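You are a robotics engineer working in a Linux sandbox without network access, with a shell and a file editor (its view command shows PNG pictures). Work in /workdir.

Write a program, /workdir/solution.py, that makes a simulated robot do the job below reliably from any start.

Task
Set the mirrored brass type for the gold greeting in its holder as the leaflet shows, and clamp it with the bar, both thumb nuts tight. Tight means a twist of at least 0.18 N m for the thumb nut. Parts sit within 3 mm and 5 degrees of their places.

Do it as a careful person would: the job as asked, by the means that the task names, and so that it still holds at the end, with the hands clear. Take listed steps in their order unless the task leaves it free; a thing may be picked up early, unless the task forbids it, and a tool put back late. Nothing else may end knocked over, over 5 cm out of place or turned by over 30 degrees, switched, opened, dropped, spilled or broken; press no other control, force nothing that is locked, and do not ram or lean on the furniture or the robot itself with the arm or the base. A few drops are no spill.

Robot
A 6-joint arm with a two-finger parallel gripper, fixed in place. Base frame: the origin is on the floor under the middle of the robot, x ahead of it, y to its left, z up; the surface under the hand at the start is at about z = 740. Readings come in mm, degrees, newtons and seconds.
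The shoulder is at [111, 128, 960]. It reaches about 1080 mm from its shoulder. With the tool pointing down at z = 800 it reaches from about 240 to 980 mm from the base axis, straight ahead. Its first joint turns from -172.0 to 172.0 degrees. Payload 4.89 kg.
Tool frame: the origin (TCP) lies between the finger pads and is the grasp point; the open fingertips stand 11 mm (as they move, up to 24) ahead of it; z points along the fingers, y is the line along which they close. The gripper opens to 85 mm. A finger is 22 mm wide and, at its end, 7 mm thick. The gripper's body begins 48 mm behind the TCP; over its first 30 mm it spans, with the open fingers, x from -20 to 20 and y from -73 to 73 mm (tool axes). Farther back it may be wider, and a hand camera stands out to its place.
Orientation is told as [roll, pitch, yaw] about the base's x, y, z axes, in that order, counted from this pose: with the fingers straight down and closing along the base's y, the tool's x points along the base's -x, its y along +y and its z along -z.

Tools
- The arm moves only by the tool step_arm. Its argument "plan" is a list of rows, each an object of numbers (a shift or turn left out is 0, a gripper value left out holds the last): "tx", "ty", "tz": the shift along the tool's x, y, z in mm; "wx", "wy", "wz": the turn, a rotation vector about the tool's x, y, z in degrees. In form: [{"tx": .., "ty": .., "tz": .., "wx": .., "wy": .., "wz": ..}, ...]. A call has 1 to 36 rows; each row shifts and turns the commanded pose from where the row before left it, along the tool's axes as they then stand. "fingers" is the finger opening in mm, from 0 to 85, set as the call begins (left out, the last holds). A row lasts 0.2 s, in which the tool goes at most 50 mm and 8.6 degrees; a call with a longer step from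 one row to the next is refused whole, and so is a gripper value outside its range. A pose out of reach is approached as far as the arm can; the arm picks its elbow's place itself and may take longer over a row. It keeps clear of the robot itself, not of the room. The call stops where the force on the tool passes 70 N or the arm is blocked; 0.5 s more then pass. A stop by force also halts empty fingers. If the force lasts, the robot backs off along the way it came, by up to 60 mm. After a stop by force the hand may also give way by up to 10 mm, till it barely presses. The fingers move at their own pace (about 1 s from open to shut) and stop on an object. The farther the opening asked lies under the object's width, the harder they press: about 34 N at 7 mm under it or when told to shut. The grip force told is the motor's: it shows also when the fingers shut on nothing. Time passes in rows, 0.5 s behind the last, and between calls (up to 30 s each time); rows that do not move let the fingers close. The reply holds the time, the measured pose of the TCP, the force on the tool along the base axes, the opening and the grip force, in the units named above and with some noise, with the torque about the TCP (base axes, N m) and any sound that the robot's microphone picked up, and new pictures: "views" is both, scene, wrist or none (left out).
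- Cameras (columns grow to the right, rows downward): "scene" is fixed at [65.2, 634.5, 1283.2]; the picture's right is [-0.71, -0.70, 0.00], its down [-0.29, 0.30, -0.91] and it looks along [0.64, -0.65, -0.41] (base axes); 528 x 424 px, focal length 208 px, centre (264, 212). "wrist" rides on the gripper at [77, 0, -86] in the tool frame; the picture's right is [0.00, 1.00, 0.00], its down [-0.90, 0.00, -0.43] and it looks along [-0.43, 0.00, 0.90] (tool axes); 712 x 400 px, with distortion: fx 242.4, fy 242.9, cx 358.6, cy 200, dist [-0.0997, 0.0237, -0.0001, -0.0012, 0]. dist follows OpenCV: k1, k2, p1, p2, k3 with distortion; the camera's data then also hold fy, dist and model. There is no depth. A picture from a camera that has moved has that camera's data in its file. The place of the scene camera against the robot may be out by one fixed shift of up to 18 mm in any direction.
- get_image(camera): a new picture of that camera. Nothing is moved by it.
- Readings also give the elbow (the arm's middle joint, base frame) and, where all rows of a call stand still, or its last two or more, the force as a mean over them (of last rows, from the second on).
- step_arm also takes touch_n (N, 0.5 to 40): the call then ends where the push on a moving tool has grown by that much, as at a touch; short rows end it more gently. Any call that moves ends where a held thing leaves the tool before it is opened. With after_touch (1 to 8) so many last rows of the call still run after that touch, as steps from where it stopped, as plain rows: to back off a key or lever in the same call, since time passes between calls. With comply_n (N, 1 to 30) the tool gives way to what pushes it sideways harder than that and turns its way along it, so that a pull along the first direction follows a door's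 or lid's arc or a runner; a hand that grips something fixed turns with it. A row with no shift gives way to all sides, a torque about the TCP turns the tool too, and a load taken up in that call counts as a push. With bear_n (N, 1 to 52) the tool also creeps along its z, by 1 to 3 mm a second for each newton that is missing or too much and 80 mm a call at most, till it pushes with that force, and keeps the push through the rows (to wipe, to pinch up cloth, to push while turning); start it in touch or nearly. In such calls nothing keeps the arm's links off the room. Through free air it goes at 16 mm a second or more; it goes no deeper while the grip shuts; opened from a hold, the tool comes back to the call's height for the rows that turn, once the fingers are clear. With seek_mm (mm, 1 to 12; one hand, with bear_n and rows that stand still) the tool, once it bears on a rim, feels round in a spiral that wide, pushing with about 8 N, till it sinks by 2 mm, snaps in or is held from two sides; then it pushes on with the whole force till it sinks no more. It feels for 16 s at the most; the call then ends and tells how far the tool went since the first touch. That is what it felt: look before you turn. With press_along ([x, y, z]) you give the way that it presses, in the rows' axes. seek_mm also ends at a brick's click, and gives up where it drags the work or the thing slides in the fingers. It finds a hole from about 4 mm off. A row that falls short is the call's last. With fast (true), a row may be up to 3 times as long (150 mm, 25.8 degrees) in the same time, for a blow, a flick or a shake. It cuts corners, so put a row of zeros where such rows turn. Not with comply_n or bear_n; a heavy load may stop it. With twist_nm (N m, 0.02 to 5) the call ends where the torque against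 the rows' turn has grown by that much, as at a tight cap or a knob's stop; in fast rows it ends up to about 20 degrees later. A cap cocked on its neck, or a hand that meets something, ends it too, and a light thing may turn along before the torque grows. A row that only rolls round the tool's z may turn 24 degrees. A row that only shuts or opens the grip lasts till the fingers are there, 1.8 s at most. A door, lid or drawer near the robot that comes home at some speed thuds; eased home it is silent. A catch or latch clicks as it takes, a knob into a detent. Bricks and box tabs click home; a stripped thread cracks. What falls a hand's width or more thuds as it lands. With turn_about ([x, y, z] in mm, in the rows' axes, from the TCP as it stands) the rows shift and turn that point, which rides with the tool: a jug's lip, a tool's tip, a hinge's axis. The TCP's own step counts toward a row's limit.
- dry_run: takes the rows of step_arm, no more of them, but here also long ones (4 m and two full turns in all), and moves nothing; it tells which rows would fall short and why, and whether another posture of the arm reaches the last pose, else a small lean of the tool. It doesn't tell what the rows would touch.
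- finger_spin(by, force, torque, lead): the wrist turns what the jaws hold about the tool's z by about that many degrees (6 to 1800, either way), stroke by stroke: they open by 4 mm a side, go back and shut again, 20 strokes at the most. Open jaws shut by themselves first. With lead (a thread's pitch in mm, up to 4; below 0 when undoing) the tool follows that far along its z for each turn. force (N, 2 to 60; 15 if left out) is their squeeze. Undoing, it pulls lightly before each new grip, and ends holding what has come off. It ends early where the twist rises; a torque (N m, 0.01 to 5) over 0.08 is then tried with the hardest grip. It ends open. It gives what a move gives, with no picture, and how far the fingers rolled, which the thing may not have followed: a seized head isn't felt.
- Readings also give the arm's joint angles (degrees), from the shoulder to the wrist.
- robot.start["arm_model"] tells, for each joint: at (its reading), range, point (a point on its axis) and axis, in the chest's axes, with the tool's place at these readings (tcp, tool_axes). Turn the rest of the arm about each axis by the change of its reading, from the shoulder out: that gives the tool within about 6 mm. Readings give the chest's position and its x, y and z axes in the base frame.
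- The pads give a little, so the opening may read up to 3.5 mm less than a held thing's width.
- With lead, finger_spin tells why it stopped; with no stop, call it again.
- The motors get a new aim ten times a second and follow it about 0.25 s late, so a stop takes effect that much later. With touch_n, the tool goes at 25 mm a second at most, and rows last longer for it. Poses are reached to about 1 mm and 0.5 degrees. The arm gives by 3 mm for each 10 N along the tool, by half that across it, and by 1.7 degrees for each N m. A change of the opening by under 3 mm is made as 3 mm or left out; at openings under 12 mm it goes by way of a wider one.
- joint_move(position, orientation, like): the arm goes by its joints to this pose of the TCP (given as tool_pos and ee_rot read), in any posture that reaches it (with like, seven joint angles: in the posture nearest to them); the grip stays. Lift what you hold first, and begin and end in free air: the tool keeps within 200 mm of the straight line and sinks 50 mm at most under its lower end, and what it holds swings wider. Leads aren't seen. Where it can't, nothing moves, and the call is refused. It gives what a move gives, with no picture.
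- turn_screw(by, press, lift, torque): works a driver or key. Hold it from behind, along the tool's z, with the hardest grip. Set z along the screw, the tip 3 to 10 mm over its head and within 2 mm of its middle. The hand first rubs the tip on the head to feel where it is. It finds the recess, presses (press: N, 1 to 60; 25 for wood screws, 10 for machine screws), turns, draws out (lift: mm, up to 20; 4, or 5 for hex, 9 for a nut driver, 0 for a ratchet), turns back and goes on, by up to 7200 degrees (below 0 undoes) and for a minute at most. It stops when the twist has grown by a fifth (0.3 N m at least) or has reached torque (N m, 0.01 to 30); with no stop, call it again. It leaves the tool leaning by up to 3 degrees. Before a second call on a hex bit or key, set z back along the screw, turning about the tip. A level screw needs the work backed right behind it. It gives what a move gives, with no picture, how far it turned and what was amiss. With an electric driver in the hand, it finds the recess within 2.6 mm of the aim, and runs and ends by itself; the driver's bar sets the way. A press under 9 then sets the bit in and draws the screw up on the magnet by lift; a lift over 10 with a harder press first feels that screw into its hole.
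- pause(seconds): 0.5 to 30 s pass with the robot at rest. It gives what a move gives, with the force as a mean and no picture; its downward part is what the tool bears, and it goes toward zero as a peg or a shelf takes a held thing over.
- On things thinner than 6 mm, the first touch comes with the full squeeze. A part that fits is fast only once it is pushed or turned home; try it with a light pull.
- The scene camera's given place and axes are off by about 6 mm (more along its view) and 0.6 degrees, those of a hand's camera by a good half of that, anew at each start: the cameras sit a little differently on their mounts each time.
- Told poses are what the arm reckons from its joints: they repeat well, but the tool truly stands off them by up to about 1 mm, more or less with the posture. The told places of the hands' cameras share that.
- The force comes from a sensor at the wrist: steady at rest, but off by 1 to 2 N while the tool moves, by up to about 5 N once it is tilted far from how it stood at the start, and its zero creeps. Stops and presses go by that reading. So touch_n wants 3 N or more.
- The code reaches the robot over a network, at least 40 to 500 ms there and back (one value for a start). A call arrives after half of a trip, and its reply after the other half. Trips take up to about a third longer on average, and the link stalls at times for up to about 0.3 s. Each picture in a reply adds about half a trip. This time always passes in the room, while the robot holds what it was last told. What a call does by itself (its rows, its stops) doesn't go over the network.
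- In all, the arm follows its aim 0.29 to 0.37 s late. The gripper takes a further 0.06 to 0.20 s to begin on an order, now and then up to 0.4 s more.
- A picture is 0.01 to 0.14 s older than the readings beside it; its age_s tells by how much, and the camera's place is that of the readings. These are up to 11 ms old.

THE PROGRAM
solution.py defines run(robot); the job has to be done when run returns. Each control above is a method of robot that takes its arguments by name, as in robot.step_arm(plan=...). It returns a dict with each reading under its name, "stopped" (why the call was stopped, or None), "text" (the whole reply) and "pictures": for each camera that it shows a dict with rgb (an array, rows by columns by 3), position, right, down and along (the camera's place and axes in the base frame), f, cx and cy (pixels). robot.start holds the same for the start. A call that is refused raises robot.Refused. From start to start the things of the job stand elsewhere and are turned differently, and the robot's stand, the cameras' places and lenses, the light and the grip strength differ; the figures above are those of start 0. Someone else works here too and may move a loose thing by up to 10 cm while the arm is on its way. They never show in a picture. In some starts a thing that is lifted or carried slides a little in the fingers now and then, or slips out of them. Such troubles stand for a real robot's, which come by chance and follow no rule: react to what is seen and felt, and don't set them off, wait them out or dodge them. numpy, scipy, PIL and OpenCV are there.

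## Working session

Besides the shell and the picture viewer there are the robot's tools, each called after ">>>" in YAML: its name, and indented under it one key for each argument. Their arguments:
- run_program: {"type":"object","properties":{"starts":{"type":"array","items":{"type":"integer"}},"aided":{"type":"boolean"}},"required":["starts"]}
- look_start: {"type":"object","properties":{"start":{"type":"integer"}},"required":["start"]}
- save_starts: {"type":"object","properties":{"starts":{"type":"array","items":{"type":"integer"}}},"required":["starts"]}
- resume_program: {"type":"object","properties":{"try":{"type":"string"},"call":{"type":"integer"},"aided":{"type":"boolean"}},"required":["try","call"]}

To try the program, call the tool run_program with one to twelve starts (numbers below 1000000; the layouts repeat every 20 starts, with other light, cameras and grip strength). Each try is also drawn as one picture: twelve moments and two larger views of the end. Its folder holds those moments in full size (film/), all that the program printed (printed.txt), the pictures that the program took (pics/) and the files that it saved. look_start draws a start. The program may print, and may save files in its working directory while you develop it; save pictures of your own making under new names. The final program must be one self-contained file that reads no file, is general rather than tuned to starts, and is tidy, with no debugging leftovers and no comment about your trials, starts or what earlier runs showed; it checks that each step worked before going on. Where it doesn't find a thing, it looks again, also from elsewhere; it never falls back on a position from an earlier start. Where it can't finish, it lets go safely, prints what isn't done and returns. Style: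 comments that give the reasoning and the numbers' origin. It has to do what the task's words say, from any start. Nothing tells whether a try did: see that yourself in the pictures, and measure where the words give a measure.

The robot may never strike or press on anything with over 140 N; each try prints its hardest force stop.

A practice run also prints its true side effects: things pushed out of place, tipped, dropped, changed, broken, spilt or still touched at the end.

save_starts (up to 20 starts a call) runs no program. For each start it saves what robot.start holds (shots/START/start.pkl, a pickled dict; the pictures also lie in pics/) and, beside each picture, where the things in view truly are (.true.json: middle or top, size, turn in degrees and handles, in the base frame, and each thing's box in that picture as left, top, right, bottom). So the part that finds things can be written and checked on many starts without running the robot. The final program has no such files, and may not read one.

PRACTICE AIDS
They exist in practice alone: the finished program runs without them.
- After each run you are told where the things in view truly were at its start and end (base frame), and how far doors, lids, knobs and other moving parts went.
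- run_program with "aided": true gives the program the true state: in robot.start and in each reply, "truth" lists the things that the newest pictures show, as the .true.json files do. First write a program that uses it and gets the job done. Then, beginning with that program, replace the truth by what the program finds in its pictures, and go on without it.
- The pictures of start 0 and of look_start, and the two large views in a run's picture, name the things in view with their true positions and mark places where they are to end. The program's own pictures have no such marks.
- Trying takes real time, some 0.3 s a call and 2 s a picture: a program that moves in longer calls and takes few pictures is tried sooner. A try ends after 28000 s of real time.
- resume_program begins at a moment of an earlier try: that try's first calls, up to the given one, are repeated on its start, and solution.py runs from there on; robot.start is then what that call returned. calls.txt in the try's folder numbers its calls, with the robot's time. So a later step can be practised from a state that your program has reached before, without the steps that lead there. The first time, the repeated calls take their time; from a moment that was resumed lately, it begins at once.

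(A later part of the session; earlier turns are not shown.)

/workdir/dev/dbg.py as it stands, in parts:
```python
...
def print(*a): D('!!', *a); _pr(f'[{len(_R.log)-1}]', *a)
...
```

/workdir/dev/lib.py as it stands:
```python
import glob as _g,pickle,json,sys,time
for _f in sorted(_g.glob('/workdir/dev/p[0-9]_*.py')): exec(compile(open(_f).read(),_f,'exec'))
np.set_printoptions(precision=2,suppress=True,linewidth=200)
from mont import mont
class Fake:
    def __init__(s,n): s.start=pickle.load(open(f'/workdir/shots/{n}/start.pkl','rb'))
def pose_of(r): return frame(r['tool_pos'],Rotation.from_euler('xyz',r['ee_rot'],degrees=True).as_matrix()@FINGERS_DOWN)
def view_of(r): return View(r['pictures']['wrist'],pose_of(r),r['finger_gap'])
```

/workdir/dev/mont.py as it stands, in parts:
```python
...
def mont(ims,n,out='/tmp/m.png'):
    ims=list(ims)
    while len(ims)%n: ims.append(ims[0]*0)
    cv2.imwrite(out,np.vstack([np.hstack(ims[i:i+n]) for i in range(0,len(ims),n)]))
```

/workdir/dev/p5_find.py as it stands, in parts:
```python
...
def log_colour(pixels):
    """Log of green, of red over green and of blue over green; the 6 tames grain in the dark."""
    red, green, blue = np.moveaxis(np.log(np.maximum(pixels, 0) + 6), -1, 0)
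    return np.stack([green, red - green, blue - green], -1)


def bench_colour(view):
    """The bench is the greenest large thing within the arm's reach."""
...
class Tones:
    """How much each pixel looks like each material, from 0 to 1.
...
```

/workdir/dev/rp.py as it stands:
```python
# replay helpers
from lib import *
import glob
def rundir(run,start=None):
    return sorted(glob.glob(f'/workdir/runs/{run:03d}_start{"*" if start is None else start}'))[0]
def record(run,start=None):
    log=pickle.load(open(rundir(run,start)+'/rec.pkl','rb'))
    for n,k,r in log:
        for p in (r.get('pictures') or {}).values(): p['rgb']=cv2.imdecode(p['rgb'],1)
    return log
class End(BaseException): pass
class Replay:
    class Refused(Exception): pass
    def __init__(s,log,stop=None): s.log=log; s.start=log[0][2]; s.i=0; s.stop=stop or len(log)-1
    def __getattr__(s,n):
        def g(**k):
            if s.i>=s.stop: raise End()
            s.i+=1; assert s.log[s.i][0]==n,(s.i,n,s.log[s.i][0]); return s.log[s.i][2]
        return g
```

```bash
cd /workdir/dev; sed -n 1,215p ../runs/020_start2/log.txt | cut -c1-170
```

```text
[9]    fit find_boards ['holder'] [1.1 1.2 0.  0.  0.  0.9] 0.82
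[9]    fit find_boards ['rest board'] [-0.1 -1.2  0.   0.   0.   0.5] 0.71
[9] search bar t 29.10
[9] examine bar [867.4 209.3 764. ] t 29.10
[12]    find_pose [866.6 208.4 759.1] tilt 0.49 yaw 45.34 share 0.99 vote 0.720125
[12]    fit examine ['bar'] [ 0. -0.  0.  0.  0. -0.] 0.98
[12] search first nut t 48.50
[12] examine first nut [883.8  93.6 758. ] t 48.50
[15]    find_pose [883.4  93.9 748.9] tilt 1.09 yaw -71.89 share 0.93 vote 0.9791642
[15]    fit examine ['first nut'] [ 0.1  0.   0.   0.   0.  -0. ] 0.93
[15] search second nut t 65.50
[15] examine second nut [905.9 311.4 758. ] t 65.50
[18]    find_pose [907.8 310.5 748.8] tilt 2.00 yaw -48.58 share 0.93 vote 0.96572673
[18]    fit examine ['second nut'] [-0.  -0.1  0.   0.   0.   0. ] 0.92
[18] set_block star 0 t 83.50
[18]   grip [-1.   0.  37.8] lean 0.00 44.00 True at [486.4 430.2 747. ]
[19]    fit <genexpr> ['star'] [-0.6 -0.9  0.   0.   0.   0.4] 0.75
[19]    fit <genexpr> ['star'] [-1.1  0.3  0.   0.   0.   0.6] 0.50
[19]    fit <genexpr> ['star'] [ 0.6 -0.8  0.   0.   0.   0.4] 0.48
[19]    fit <genexpr> ['star'] [-0.   1.   0.   0.   0.   0.3] 0.57
[19]    fit <genexpr> ['star'] [1.  0.4 0.  0.  0.  0.7] 0.56
[25]    fit hover ['star'] [-0.5 -0.4 -0.1  0.   0.3  0.2] 0.90
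[25]    fit follow_holder ['holder'] [-0.7 -0.3 -0.3  0.   0.   0. ] 0.91
[27]    feel False [-2.  -0.2 12.1] yaw 0.28 F [-0.9 -0.  -1.1] M [ 0.1 -1.3  0.3] gap 27.90
[28]    feel False [-1.7 -0.4 -0.1] yaw 0.28 F [ 0.2 -0.6  2.9] M [1.5 0.6 0.2] gap 27.90
[30]    feel True [ 0.5 -0.   1. ] yaw 0.28 F [-1.5 -0.4 -2.1] M [ 0.8 -0.3  0. ] gap 27.90
[31]    feel True [ 0.7 -0.3  0.2] yaw 0.28 F [-0.7  0.3 -1.7] M [-0.5 -0.7  0.1] gap 27.90
[33]    fit follow_holder ['holder'] [-0.1  0.  -0.6  0.   0.  -0. ] 0.92
[33]    fit inspect ['star'] [ 0.7 -0.4 -0.2 -0.4  0.1  0.5] 0.81
[33] set_block W 0 t 119.90
[33]   grip [ 0.   0.  37.8] lean 0.00 44.00 True at [401.2 514.7 747. ]
[34]    fit <genexpr> ['W'] [-0.7  0.1  0.   0.   0.   0. ] 0.79
[40]    fit hover ['W'] [-0.6 -0.3  0.2  0.2  0.2  0.1] 0.89
[40]    fit follow_holder ['holder'] [-0.   0.2 -0.4  0.   0.   0. ] 0.87
[42]    feel False [-1.6 -0.5 11.1] yaw 0.46 F [-0.4 -0.3 -2.6] M [ 0.6 -0.6  0.2] gap 27.90
[43]    feel True [-1.4 -0.   0.3] yaw 0.46 F [-0.4 -0.3 -1.2] M [ 0.6 -0.8  0.4] gap 27.90
[45]    feel True [ 0.7 -0.2  3. ] yaw 0.26 F [-2.1 -0.4 -2.9] M [ 0.8 -1.6 -0.1] gap 27.90
[46]    feel False [ 0.7 -0.1  0.2] yaw 0.26 F [-0.  -0.3  0.7] M [1.2 0.5 0.2] gap 27.90
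[48]    fit follow_holder ['holder'] [-0.1  0.1 -0.5  0.   0.   0. ] 0.84
[48]    fit inspect ['W'] [ 0.5 -0.4 -0.4 -0.4  0.2  0.6] 0.86
[48] set_block I 0 t 159.90
[48]   grip [-6.   0.  37.8] lean 0.00 44.00 True at [602.2 546.6 747. ]
[49]    fit <genexpr> ['I'] [ 0.5 -0.8  0.   0.   0.   0. ] 0.75
[55]    fit hover ['I'] [-1.2  0.  -0.4  0.1  0.3  0.4] 0.91
[55]    fit follow_holder ['holder'] [ 0.7  0.3 -0.4  0.   0.  -0.2] 0.83
[57]    feel False [-1.6 -0.2 11.2] yaw -0.19 F [-0.2  0.1 -0.3] M [-0.1 -0.2  0.3] gap 27.90
[58]    feel True [-1.6 -0.2 -0.2] yaw -0.19 F [-0.2 -0.7  1.8] M [ 1.5 -0.5  0.4] gap 27.90
[60]    feel True [0.  0.1 2.4] yaw -0.09 F [-1.2 -0.7 -0.8] M [ 1.2 -0.5  0.2] gap 27.90
[61]    feel False [ 0.1 -0.1 -0.2] yaw -0.09 F [ 0.3 -0.7  2.3] M [1.5 1.  0.2] gap 27.90
[63]    fit follow_holder ['holder'] [-0.2 -0.4 -0.3  0.   0.   0.1] 0.83
[63]    fit inspect ['I'] [ 0.7 -0.3 -0.1 -0.2 -0.   0.2] 0.87
[63] set_block T 0 t 199.40
[63]   grip [-0.5  0.  37.8] lean 0.00 44.00 True at [544.3 488.2 747. ]
[64]    fit <genexpr> ['T'] [-0.4 -0.6  0.   0.   0.  -0.4] 0.79
[70]    fit hover ['T'] [-0.6 -0.4 -0.7  0.1 -0.1  0.1] 0.93
[70]    fit follow_holder ['holder'] [ 0.4  0.4 -0.4  0.   0.  -0. ] 0.74
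[72]    feel False [-2.1  0.8 11.3] yaw 0.03 F [-0.6 -0.5 -1.5] M [ 0.6 -0.9  0.2] gap 27.90
[73]    feel True [-1.6  0.2 -0.5] yaw 0.03 F [-0.9 -0.2 -1. ] M [ 0.1 -1.   0.3] gap 27.90
[75]    feel True [-0.2  0.2  2.3] yaw 0.03 F [-1.1 -2.2 -2.5] M [ 1.2 -0.4  0.1] gap 27.90
[76]    feel False [-0.1  0.2 -0.7] yaw 0.03 F [-0.4 -0.6  0.4] M [0.8 0.1 0.1] gap 27.90
[78]    fit follow_holder ['holder'] [-0.1 -0.2 -0.2  0.   0.  -0. ] 0.81
[78]    fit inspect ['T'] [ 0.5 -0.3 -0.2 -0.8 -0.2  0.1] 0.81
[78] set_block H 0 t 238.90
[78]   grip [ 0.   0.  37.8] lean 0.00 44.00 True at [559.7 589.  747. ]
[79]    fit <genexpr> ['H'] [ 0.3 -0.6  0.   0.   0.  -0. ] 0.78
[85]    fit hover ['H'] [-0.8 -0.4 -0.6  0.1  0.4  0.3] 0.88
[85]    fit follow_holder ['holder'] [ 0.   0.2 -0.4  0.   0.  -0.1] 0.81
[87]    feel False [-2.   0.6 10.9] yaw -0.42 F [-0.6 -1.1 -1.4] M [ 1.6 -0.9  0.2] gap 27.90
[88]    feel True [-0.2  0.5 10.7] yaw -0.32 F [-1.8 -0.8 -2.2] M [ 1.  -0.3  0.4] gap 27.90
[89]    feel True [-0.3  0.1 -0.3] yaw -0.32 F [-0.4 -2.2 -1.5] M [1.1 0.1 0.6] gap 27.90
[91]    fit follow_holder ['holder'] [-0.2 -0.1 -0.2  0.   0.   0. ] 0.85
[91]    fit inspect ['H'] [ 0.7 -0.3 -0.1 -0.5 -0.8  0. ] 0.82
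[91] set_block L 0 t 275.80
[91]   grip [-3.   0.  37.8] lean 0.00 44.00 True at [459.1 573.  747. ]
[92]    fit <genexpr> ['L'] [-0.1  0.   0.   0.   0.  -2. ] 0.72
[98]    fit hover ['L'] [-1.  -0.2 -0.9  0.1 -0.3  0.1] 0.90
[98]    fit follow_holder ['holder'] [-0.7 -0.2 -0.7  0.   0.   0.1] 0.99
[100]    feel False [-2.6  0.8 11.4] yaw -0.56 F [-0.3 -0.7 -1.2] M [ 1.  -0.4  0.2] gap 27.90
[101]    feel False [-2.3  0.4 -0.8] yaw -0.56 F [-1.3 -2.3  4. ] M [-0.1 -0.   0.5] gap 27.90
[103]    feel False [0.3 0.3 0.2] yaw -0.36 F [-2.9 -3.1 -0.9] M [0.1 0.7 0.7] gap 27.90
[104]    feel True [ 0.1  0.2 -1. ] yaw -0.26 F [-3.4 -2.4  1.3] M [-0.   0.4  0.7] gap 27.90
[106]    fit follow_holder ['holder'] [ 0.2 -0.  -0.5  0.   0.   0. ] 0.99
[106]    fit inspect ['L'] [ 0.7 -0.1 -0.3 -0.7 -0.2  0.2] 0.80
[106] set_block O 0 t 316.70
[106]   grip [ 0.   0.  37.8] lean 0.00 44.00 True at [501.7 530.7 747. ]
[107]    fit <genexpr> ['O'] [-0.3 -0.4  0.   0.   0.   0.1] 0.82
[113]    fit hover ['O'] [-0.7 -0.6 -0.9 -0.1  0.2 -0.1] 0.85
[113]    fit follow_holder ['holder'] [ 0.  -0.  -0.6  0.   0.  -0. ] 0.93
[115]    feel False [-2.3  0.5 10.8] yaw -0.23 F [-0.8  0.2 -1.1] M [-0.1 -1.2  0.2] gap 27.90
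[116]    feel False [-2.1  0.2 -1. ] yaw -0.23 F [-0.3  0.4  4.9] M [1.2 1.3 0.2] gap 27.90
[118]    feel True [ 0.4  0.2 -0. ] yaw -0.13 F [-1.8 -1.  -2.7] M [-0.5 -1.2  0.4] gap 27.90
[119]    feel True [ 0.5  0.2 -0.9] yaw -0.23 F [-0.7 -1.  -1.7] M [ 0.2 -0.9  0.3] gap 27.90
[121]    fit follow_holder ['holder'] [ 0.1  0.  -0.4  0.   0.   0. ] 0.96
[121]    fit inspect ['O'] [ 0.8  0.8 -0.4  1.  -0.2 -0. ] 0.92
[121] set_block V 0 t 355.30
[121]   grip [ 0.   0.  37.8] lean 0.00 44.00 True at [358.6 557.  747. ]
[122]    fit <genexpr> ['V'] [-0.7  0.7  0.   0.   0.   0.2] 0.75
[128]    fit hover ['V'] [-0.7 -0.8 -0.7 -0.1 -0.1  0.2] 0.92
[128]    fit follow_holder ['holder'] [-0.7  0.2 -1.   0.   0.  -0. ] 0.89
[130]    feel False [-1.7 -0.3 10.8] yaw -0.13 F [-0.  -0.3 -1.6] M [0.6 0.1 0.2] gap 27.90
[131]    feel True [-2.   0.1 -0.7] yaw -0.13 F [ 0.2 -0.8 -1.8] M [ 0.  -0.1  0.3] gap 27.90
[133]    feel True [1.  0.  2.2] yaw -0.13 F [-1.6 -1.4 -2.2] M [-0.2 -0.8  0.4] gap 27.90
[134]    feel False [ 0.9 -0.1 -0.5] yaw -0.13 F [-0.9  0.1  1.6] M [ 0.1 -0.5  0.2] gap 27.90
[136]    fit follow_holder ['holder'] [ 0.5  0.  -0.6  0.   0.   0. ] 0.91
[136]    fit inspect ['V'] [ 0.9 -0.3 -0.1 -0.9 -0.   0.1] 0.79
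[136] set_block E 0 t 394.80
[136]   grip [-2.   0.  37.8] lean 0.00 44.00 True at [517.1 631.2 747. ]
[137]    fit <genexpr> ['E'] [ 0.3  0.1  0.   0.   0.  -0. ] 0.83
[143]    fit hover ['E'] [-0.6 -0.7 -0.7 -0.1  0.2  0.2] 0.89
[143]    fit follow_holder ['holder'] [ 0.6  0.4 -0.9  0.   0.  -0. ] 0.94
[145]    feel False [-1.9  0.6 10.3] yaw -0.02 F [-1.2  0.3 -0.5] M [-0.4 -1.8  0.1] gap 27.90
[146]    feel True [-1.7 -0.1 -0.7] yaw -0.02 F [ 0.4 -0.6  1.4] M [-0.1  0.6  0.2] gap 27.90
[148]    feel True [0.2 0.1 2.8] yaw -0.02 F [-1.3 -1.8  0.7] M [ 1.2 -0.1  0.1] gap 27.90
[149]    feel False [ 0.2 -0.1 -0.7] yaw -0.02 F [-0.5 -0.2  2.5] M [-0.3  0.3  0.1] gap 27.90
[151]    fit follow_holder ['holder'] [-0.4 -0.1 -0.7  0.   0.   0. ] 0.95
[151]    fit inspect ['E'] [ 0.8 -0.2 -0.3 -0.8 -0.1  0.1] 0.83
[151] set_block heart 0 t 434.90
[151]   grip [ 0.   0.  37.8] lean 0.00 44.00 True at [443.7 472.4 747. ]
[152]    fit <genexpr> ['heart'] [-0.7 -0.4  0.   0.   0.   0.1] 0.75
[158]    fit hover ['heart'] [-0.6 -0.6 -0.4 -0.1  0.3  0.5] 0.87
[158]    fit follow_holder ['holder'] [ 0.   0.  -0.9  0.   0.  -0. ] 1.00
[160]    feel False [-2.2 -0.2 10.9] yaw 0.12 F [-0.8 -0.7 -1.6] M [ 1.3 -1.2  0.2] gap 27.90
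[161]    feel True [ 0.7 -0.1 10.6] yaw 0.12 F [-2.6  0.4 -2.4] M [-0.5 -2.1 -0.1] gap 27.90
[162]    feel True [ 0.6 -0.4 -0.3] yaw 0.12 F [-0.2 -0.3 -1.4] M [ 0.4 -0.2  0.3] gap 27.90
[164]    fit follow_holder ['holder'] [ 0.2  0.1 -0.8  0.   0.   0. ] 1.00
[164]    fit inspect ['heart'] [ 1.1 -0.6  0.1 -1.  -0.5  0.3] 0.87
[164] fit_bar bar 0 t 472.10
[164]   grip [-80.    0.   25.9] lean 0.00 31.00 True at [866.7 208.4 759. ]
[165]    fit <genexpr> ['bar'] [0.3 0.6 0.  0.  0.  0.1] 0.97
[171]    fit hover ['bar'] [-0.5 -0.   0.   0.   0.   0.1] 0.57
[171]    fit follow_holder ['holder'] [ 0.5 -0.1 -0.1  0.   0.  -0.1] 1.00
[173]    feel True [0.2 0.4 0.6] yaw 0.16 F [-0.5 -0.3 -1.9] M [0.5 1.3 0.1] gap 14.80
[175]    fit follow_holder ['holder'] [-0.1 -0.2 -0.3  0.   0.  -0.1] 1.00
[175]    fit inspect ['bar'] [ 0.   1.7  0.1  0.3 -0.2  1. ] 0.57
[175] screw_nut first nut 0 t 494.90
[175]   grip [ 0.  0. 27.] lean 0.00 42.00 True at [883.5  93.7 749. ]
[176]    fit <genexpr> ['first nut'] [-0.1  0.1  0.   0.   0.  -0. ] 0.93
[182]    fit hover ['first nut'] [-0.2  0.1 -0.2  0.4 -0.6  0. ] 0.78
[182]    fit follow_holder ['holder'] [-0.3 -0.8 -0.3  0.   0.   0. ] 0.72
[184]    feel True [0.8 0.4 6. ] yaw -120.01 F [ 0.3 -0.6  0.9] M [ 0.8 -0.1  0.2] gap 25.60
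[185]    STOP finger_spin None 1060.00
[186]    STOP finger_spin None 900.00
[187]    STOP finger_spin None 464.00
[188]    STOP finger_spin the twist at the wrist rose to the torque asked for 0.00
[189]    fit follow_holder ['holder'] [ 0.1 -0.1 -0.2  0.   0.   0.2] 0.98
[189]    fit inspect ['first nut'] [-0.6  0.4  0.1  0.3 -0.9  0. ] 0.79
[189] screw_nut second nut 0 t 699.70
[189]   grip [ 0.  0. 27.] lean 0.00 33.00 True at [907.5 310.3 749. ]
[190]    fit <genexpr> ['second nut'] [-0.1 -0.2  0.   0.   0.  -0.2] 0.88
[196]    fit hover ['second nut'] [-0.1  0.4  0.2 -0.1  0.1  0. ] 0.86
[196]    fit follow_holder ['holder'] [0.5 1.3 0.3 0.  0.  0.1] 0.95
[198]    feel True [0.4 0.3 6.2] yaw -119.85 F [-0.2  0.   0.5] M [ 1.  -1.4  0. ] gap 25.60
[199]    STOP finger_spin None 1060.00
[200]    STOP finger_spin it turns too hard, or the strokes slip, at about 0.21 N m 340.00
[201] !! Setback: the second nut did not come tight
[201] recover t 848.50
[203] screw_nut second nut 1 t 850.80
[203] search second nut t 850.80
[204] examine second nut [378.3 487.3 758. ] t 852.70
[207]    find_pose [352.4 536.3 804.4] tilt 81.23 yaw 136.18 share 0.00 vote -0.542436
[208] examine second nut [616.2 526.1 758. ] t 869.30
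[211]    find_pose [628.  544.  741.1] tilt 86.09 yaw 137.79 share 0.00 vote -0.47229642
[211] examine second nut [510.2 530.1 758. ] t 880.10
[214]    find_pose [483.6 585.9 804.4] tilt 81.35 yaw 169.42 share 0.00 vote -0.35015935
[214] examine second nut [397.5 498.9 758. ] t 895.70
[217]    find_pose [368.6 552.9 798. ] tilt 89.97 yaw -140.06 share 0.00 vote -0.3942989
[218] examine second nut [414.9 508.3 758. ] t 917.50
[221]    find_pose [408.4 553.3 817.5] tilt 98.07 yaw -54.18 share 0.00 vote -0.95884186
[222] examine second nut [687.2 222.3 758. ] t 933.60
[225]    find_pose [654.9 206.9 771.8] tilt 2.38 yaw 156.84 share 0.82 vote 0.9878591
[225]    fit examine ['second nut'] [ 0.1  0.1  0.   0.   0.  -0. ] 0.37
[225]   grip [ 0.  0. 27.] lean 2.38 42.00 True at [654.9 206.9 771.8]
[226]    fit <genexpr> ['second nut'] [ 0.3  0.1  0.7 -0.5  0.4 -0. ] 0.85
[231]    STOP step_arm stopped in row 3: the held thing left the tool; the commanded pose is now the measured one 
[231] !! Setback: stopped in row 3: the held thing left the tool; the commanded pose is now the measured one
[231] recover t 959.20
[233] screw_nut second nut 2 t 961.50
[233] search second nut t 961.50
[234] examine second nut [591.2 553.8 758. ] t 963.60
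[237]    find_pose [548.9 593.1 800. ] tilt 90.00 yaw 151.64 share 0.00 vote -0.10137558
[237] examine second nut [379.  487.6 758. ] t 974.50
[240]    find_pose [412.9 538.3 771.7] tilt 102.54 yaw -30.21 share 0.00 vote -0.9986337
[241] examine second nut [616.5 526.5 758. ] t 996.10
[244]    find_pose [575.4 567.  802.9] tilt 90.00 yaw 94.32 share 0.00 vote -0.76507276
[244] examine second nut [508.6 530.8 758. ] t 1006.90
[247]    find_pose [488.6 575.3 822.8] tilt 91.24 yaw -43.12 share 0.00 vote -0.4919786
[247] examine second nut [384.8 488.9 758. ] t 1023.80
[250]    find_pose [362.6 543.8 808.5] tilt 72.30 yaw 141.66 share 0.07 vote -0.4880737
[251] examine second nut [413.4 507.  758. ] t 1047.80
[254]    find_pose [369.9 553.1 797.5] tilt 84.88 yaw 167.89 share 0.00 vote -0.46710142
[255] examine second nut [442.4 467.1 758. ] t 1064.80
[258]    find_pose [413.5 521.1 811.8] tilt 87.17 yaw -160.67 share 0.00 vote -0.2885494
[259] examine second nut [643.3 225.3 758. ] t 1081.50
[262]    find_pose [653.3 209.4 784.2] tilt 142.14 yaw 22.92 share 0.66 vote 0.9162536
[262]    fit examine ['second nut'] [-0.5  0.8  0.   0.   0.   0. ] 0.33
[262]   grip [ 0.  0. 27.] lean 37.86 42.00 True at [658.4 204.1 774.7]
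[263]    fit <genexpr> ['second nut'] [-1.3  3.2 -1.1 -0.7 -0.1  0. ] 0.32
[263] !! Setback: the second nut is not where it was
[263] recover t 1101.00
[265] screw_nut second nut 3 t 1103.30
[265] search second nut t 1103.30
[266] examine second nut [589.2 553.  758. ] t 1107.30
[269]    find_pose [547.3 595.8 800. ] tilt 90.00 yaw 148.36 share 0.00 vote -0.23909444
[270] examine second nut [407.4 508.9 758. ] t 1124.00
[273]    find_pose [391.6 495.8 721.3] tilt 81.42 yaw -31.54 share 0.00 vote -0.37238824
[273] examine second nut [380.7 487.8 758. ] t 1134.70
[276]    find_pose [363.4 544.9 802.1] tilt 89.09 yaw -155.31 share 0.00 vote -0.5393526
[277] examine second nut [412.3 510.8 758. ] t 1156.30
[280]    find_pose [396.1 499.2 717.6] tilt 82.92 yaw -30.58 share 0.00 vote -0.4474008
[281] examine second nut [441.4 466.7 758. ] t 1173.10
[284]    find_pose [412.5 521.  809.5] tilt 84.30 yaw 168.60 share 0.00 vote -0.2682545
[284] examine second nut [508.7 530.6 758. ] t 1183.70
[287]    find_pose [483.1 585.4 803.6] tilt 84.56 yaw 171.64 share 0.00 vote -0.35621572
[288] examine second nut [643.3 225.2 758. ] t 1206.60
[291]    find_pose [654.1 207.7 783.9] tilt 161.12 yaw 93.15 share 0.76 vote 0.9143786
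```

```bash
cd /workdir/dev; ls ../runs/020_start2/ ../runs/020_start2/film; cat > v8.py <<'E'
from rp import *
log=record(20,2)
for i in list(range(184,190))+list(range(198,202)):
    n,k,r=log[i]; print(i,n,{a:b for a,b in k.items() if a!='plan'},r['tool_pos'],r['force'],r['moment'],r['finger_gap'],r.get('strokes'),r['stopped'])
print(log[200][2]['text'][-500:])
ims=[log[i][2]['pictures']['wrist']['rgb'][:,:,::-1] for i in (175,204,223,224)]
mont(ims,2)
E
python3 v8.py
```

```text
../runs/020_start2/:
calls.txt
film
film.png
log.txt
pics
printed.txt
rec.pkl
solution.py

../runs/020_start2/film:
00_0s.png
01_49s.png
02_84s.png
03_129s.png
04_196s.png
05_285s.png
06_364s.png
07_502s.png
08_892s.png
09_1163s.png
10_1293s.png
11_1508s.png
184 step_arm {'views': 'none', 'touch_n': 6} [710.8, 410.3, 803.5] [0.6, 0.1, 0.9] [0.03, 0.07, 0.02] 25.6 None stopped in row 9: the force on the tool changed by as much as was asked; the commanded pose now lies on the row's line, as far along as the tool got
185 finger_spin {'by': 1800.0, 'lead': 1.0, 'torque': 0.26, 'force': 20} [709.5, 409.8, 800.1] [0.1, -1.3, 0.5] [0.18, 0.04, 0.01] 38.4 7 None
186 finger_spin {'by': np.float64(1293.9149229280656), 'lead': 1.0, 'torque': 0.26, 'force': 20} [709.9, 410.0, 797.8] [0.6, -1.0, 0.7] [0.12, 0.1, 0.01] 38.4 6 None
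187 finger_spin {'by': np.float64(464.237743017261), 'lead': 1.0, 'torque': 0.26, 'force': 20} [710.2, 409.8, 797.1] [-0.1, -1.5, 0.6] [0.19, -0.01, 0.01] 38.4 4 None
188 finger_spin {'by': 360.0, 'lead': 1.0, 'torque': 0.26, 'force': 20} [710.2, 409.9, 797.1] [-0.2, -1.2, 0.3] [0.16, -0.03, 0.0] 38.4 2 the twist at the wrist rose to the torque asked for
189 step_arm {'views': 'wrist'} [709.8, 410.0, 851.7] [-0.5, -1.2, 0.3] [0.16, -0.05, -0.02] 38.4 None None
198 step_arm {'views': 'none', 'touch_n': 6} [655.1, 207.6, 803.1] [-0.1, -0.2, 0.5] [0.16, 0.06, 0.0] 25.6 None stopped in row 8: the force on the tool changed by as much as was asked; the commanded pose now lies on the row's line, as far along as the tool got
199 finger_spin {'by': 1800.0, 'lead': 1.0, 'torque': 0.26, 'force': 20} [654.6, 207.5, 802.6] [0.3, -1.5, 0.6] [0.19, 0.05, 0.01] 38.7 7 None
200 finger_spin {'by': 1800.0, 'lead': 1.0, 'torque': 0.26, 'force': 20} [654.9, 207.7, 802.9] [0.4, -1.5, 0.3] [0.2, 0.09, -0.01] 38.4 6 it turns too hard, or the strokes slip, at about 0.21 N m
201 step_arm {'views': 'wrist'} [654.3, 207.8, 857.7] [0.6, -1.1, 0.9] [0.12, 0.1, -0.01] 38.4 None None
t: 846.8
tool_pos: [654.9, 207.7, 802.9]
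ee_rot: [-0.9, 0.1, 15.2]
force: [0.4, -1.5, 0.3]
mean force: [0.56, -1.56, 0.23]
moment: [0.2, 0.09, -0.01]
finger_gap: 38.4
gripper_force: 0.1
joint angles: [7.3, 33.2, 0.0, 100.4, 133.6, 90.9, -7.9]
elbow: [290.2, 36.9, 1316.1]
chest position: [0.0, -0.0, 960.0]
chest axes: [[1.0, 0.0, 0.0], [0.0, 1.0, 0.0], [0.0, 0.0, 1.0]]
fingers rolled: 340.0
strokes: 6
stopped: it turns too hard, or the strokes slip, at about 0.21 N m
```

View /tmp/m.png

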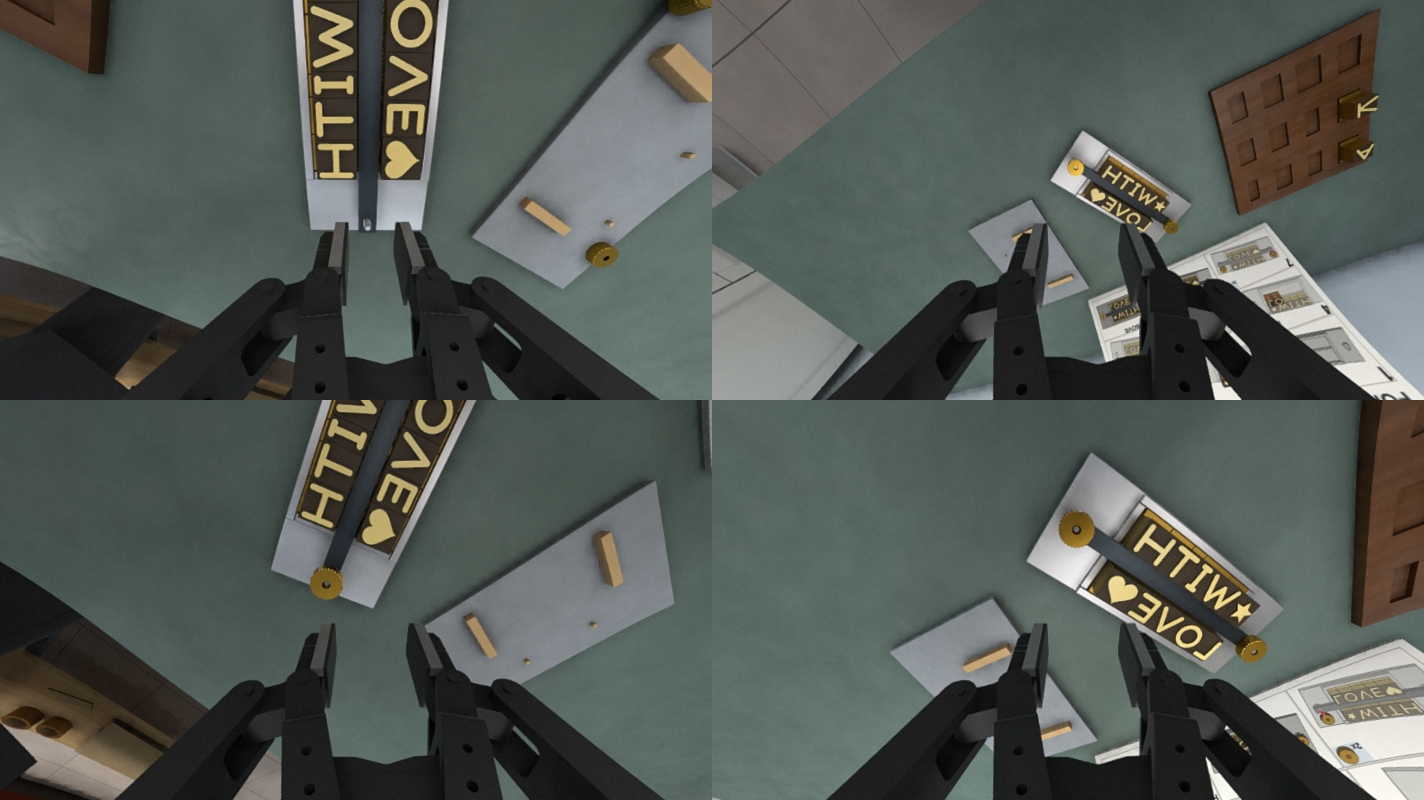

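```bash
cd /workdir/dev; cat > /workdir/solution.py <<'E'
def run(robot):
    def T(tag):
        r=robot.get_image(camera='wrist')
        print(tag,[(t['name'],t['centre'],t['yaw'],t['tilt'],t['foot_top_z']) for t in r['truth'] if 'nut' in t['name'] or t['name']=='clamp bar'])
    T('start')
    for k in range(9):
        r=robot.finger_spin(by=340,lead=1.0,torque=.26,force=20)
        print(r['tool_pos'],r['mean force'],r['fingers rolled'],r['strokes'],r['stopped']); T(k)
E
```

```text
(no output)
```

>>> resume_program:
  try: "020_start2"
  call: 198
  aided: true

```text
start 2: the program ran to its end; ended at 926 s after 19 calls; force stops 0; side effects: none; picture: runs/021_start2/film.png
truly, at the start (base frame, mm): type holder middle [682.0, 309.0, 760.0], turned 75.0 degrees; brass star block middle [485.0, 430.0, 763.0], turned -45.0 degrees; letter w block middle [401.0, 516.0, 763.0], turned -45.0 degrees; letter i block middle [601.0, 546.0, 763.0], turned -45.0 degrees; letter t block middle [543.0, 488.0, 763.0], turned -45.0 degrees; letter h block middle [559.0, 589.0, 763.0], turned -45.0 degrees; letter l block middle [459.0, 573.0, 763.0], turned -45.0 degrees; letter o block middle [501.0, 531.0, 763.0], turned -45.0 degrees; letter v block middle [358.0, 558.0, 763.0], turned -45.0 degrees; letter e block middle [517.0, 631.0, 763.0], turned -45.0 degrees; brass heart block middle [443.0, 473.0, 763.0], turned -45.0 degrees; clamp bar middle [866.0, 209.0, 764.0], turned 45.0 degrees; thumb nut middle [883.0, 94.0, 755.0], turned 102.0 degrees; thumb nut middle [907.0, 310.0, 755.0], turned -42.0 degrees; type board middle [480.0, 552.0, 746.0], turned -45.0 degrees; letter k block middle [416.0, 616.0, 763.0], turned -45.0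 degrees
truly, at the end (base frame, mm): type holder middle [682.0, 309.0, 760.0], turned 75.0 degrees; brass star block middle [675.0, 366.0, 768.0], turned 75.0 degrees; letter w block middle [667.0, 337.0, 768.0], turned 75.0 degrees; letter i block middle [660.0, 312.0, 768.0], turned 75.0 degrees; letter t block middle [654.0, 292.0, 768.0], turned 75.0 degrees; letter h block middle [647.0, 266.0, 768.0], turned 75.0 degrees; letter l block middle [718.0, 356.0, 768.0], turned 75.0 degrees; letter o block middle [711.0, 332.0, 768.0], turned 75.0 degrees; letter v block middle [704.0, 305.0, 768.0], turned 75.0 degrees; letter e block middle [698.0, 281.0, 768.0], turned 75.0 degrees; brass heart block middle [691.0, 255.0, 768.0], turned 75.0 degrees; clamp bar middle [682.0, 310.0, 765.0], turned 75.0 degrees; thumb nut middle [710.0, 410.0, 775.0], turned -138.0 degrees; thumb nut middle [655.0, 208.0, 777.0], turned -98.0 degrees; clamp board middle [887.0, 187.0, 749.0], turned -45.0 degrees; type board middle [480.0, 552.0, 746.0], turned -45.0 degrees
0, 781.0]), ('thumb nut', [655.0, 208.0, 782.0], -36.0, 0, [776.0, 788.0])]
[654.6, 207.5, 802.6] [0.15, -1.0, 0.1] 340.0 3 None
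0 [('clamp bar', [682.0, 309.0, 766.0], 75.0, 1, [759.0, 773.0]), ('thumb nut', [710.0, 410.0, 775.0], -138.0, 0, [769.0, 781.0]), ('thumb nut', [655.0, 208.0, 781.0], -16.0, 0, [775.0, 787.0])]
[654.6, 207.0, 802.3] [0.14, -0.9, 0.3] 340.0 3 None
1 [('clamp bar', [682.0, 309.0, 766.0], 75.0, 1, [759.0, 773.0]), ('thumb nut', [710.0, 410.0, 775.0], -138.0, 0, [769.0, 781.0]), ('thumb nut', [655.0, 208.0, 780.0], 4.0, 0, [774.0, 786.0])]
[654.7, 206.6, 802.3] [0.49, -0.67, 0.59] 340.0 3 None
2 [('clamp bar', [682.0, 309.0, 766.0], 75.0, 1, [759.0, 773.0]), ('thumb nut', [710.0, 410.0, 775.0], -138.0, 0, [769.0, 781.0]), ('thumb nut', [655.0, 208.0, 779.0], 26.0, 0, [773.0, 785.0])]
[655.1, 207.4, 801.8] [0.24, -1.15, 0.96] 340.0 3 None
3 [('clamp bar', [682.0, 309.0, 766.0], 75.0, 1, [759.0, 772.0]), ('thumb nut', [710.0, 410.0, 775.0], -138.0, 0, [769.0, 781.0]), ('thumb nut', [655.0, 208.0, 778.0], 49.0, 0, [772.0, 784.0])]
[654.9, 207.8, 801.6] [-0.16, -0.82, 0.73] 340.0 3 None
4 [('clamp bar', [682.0, 310.0, 765.0], 75.0, 1, [759.0, 771.0]), ('thumb nut', [710.0, 410.0, 775.0], -138.0, 0, [769.0, 781.0]), ('thumb nut', [655.0, 208.0, 777.0], 72.0, 0, [771.0, 783.0])]
[655.1, 207.8, 801.8] [0.68, -1.01, -0.1] 130.0 3 the twist at the wrist rose to the torque asked for
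5 [('clamp bar', [682.0, 310.0, 765.0], 75.0, 0, [759.0, 771.0]), ('thumb nut', [710.0, 410.0, 775.0], -138.0, 0, [769.0, 781.0]), ('thumb nut', [655.0, 208.0, 777.0], -80.0, 0, [771.0, 783.0])]
[655.2, 207.7, 801.9] [0.3, -0.92, -0.27] 0.0 2 the twist at the wrist rose to the torque asked for
6 [('clamp bar', [682.0, 310.0, 765.0], 75.0, 0, [759.0, 771.0]), ('thumb nut', [710.0, 410.0, 775.0], -138.0, 0, [769.0, 781.0]), ('thumb nut', [655.0, 208.0, 777.0], -86.0, 0, [771.0, 783.0])]
[655.2, 207.7, 801.9] [0.58, -1.12, 0.14] 0.0 2 the twist at the wrist rose to the torque asked for
7 [('clamp bar', [682.0, 310.0, 765.0], 75.0, 0, [759.0, 771.0]), ('thumb nut', [710.0, 410.0, 775.0], -138.0, 0, [769.0, 781.0]), ('thumb nut', [655.0, 208.0, 777.0], -93.0, 0, [771.0, 783.0])]
[655.3, 207.6, 802.0] [0.84, -0.56, 0.18] 0.0 2 the twist at the wrist rose to the torque asked for
8 [('clamp bar', [682.0, 310.0, 765.0], 75.0, 0, [759.0, 771.0]), ('thumb nut', [710.0, 410.0, 775.0], -138.0, 0, [769.0, 781.0]), ('thumb nut', [655.0, 208.0, 777.0], -98.0, 0, [771.0, 783.0])]
```

```bash
cd /workdir/dev
cat > v8.py <<'E'
from rp import *
log=record(20,2)
b=bench_colour(view_of(log[7][2]))
ims=[]
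for i in (204,205):
    v=view_of(log[i][2]); t=Tones(v,b); l,r,bl=np.moveaxis(log_colour(v.image)-b,-1,0)
    ims+=[v.image[:,:,::-1].astype(np.uint8),cv2.cvtColor((t.brass*255).astype(np.uint8),cv2.COLOR_GRAY2BGR)]
    m=t.brass>.5
    if i==204:
        for nm,sl in (('tray',np.s_[10:85,500:690]),('nut',np.s_[160:176,356:372]),('K',np.s_[92:120,628:645])):
            k=m[sl]; print(nm,k.sum(),[np.percentile(x[sl][k],[10,50,90]).round(2) for x in (l,r,bl)])
mont(ims,2)
E
python3 v8.py
```

```text
tray 2950 [array([-0.75, -0.51, -0.43]), array([0.5 , 0.53, 0.57]), array([-0.42, -0.33, -0.29])]
nut 252 [array([0.38, 0.64, 0.8 ]), array([0.24, 0.34, 0.39]), array([-0.91, -0.67, -0.18])]
K 476 [array([-0.98, -0.82, -0.47]), array([0.44, 0.55, 0.64]), array([-1.26, -1.07, -0.53])]
```

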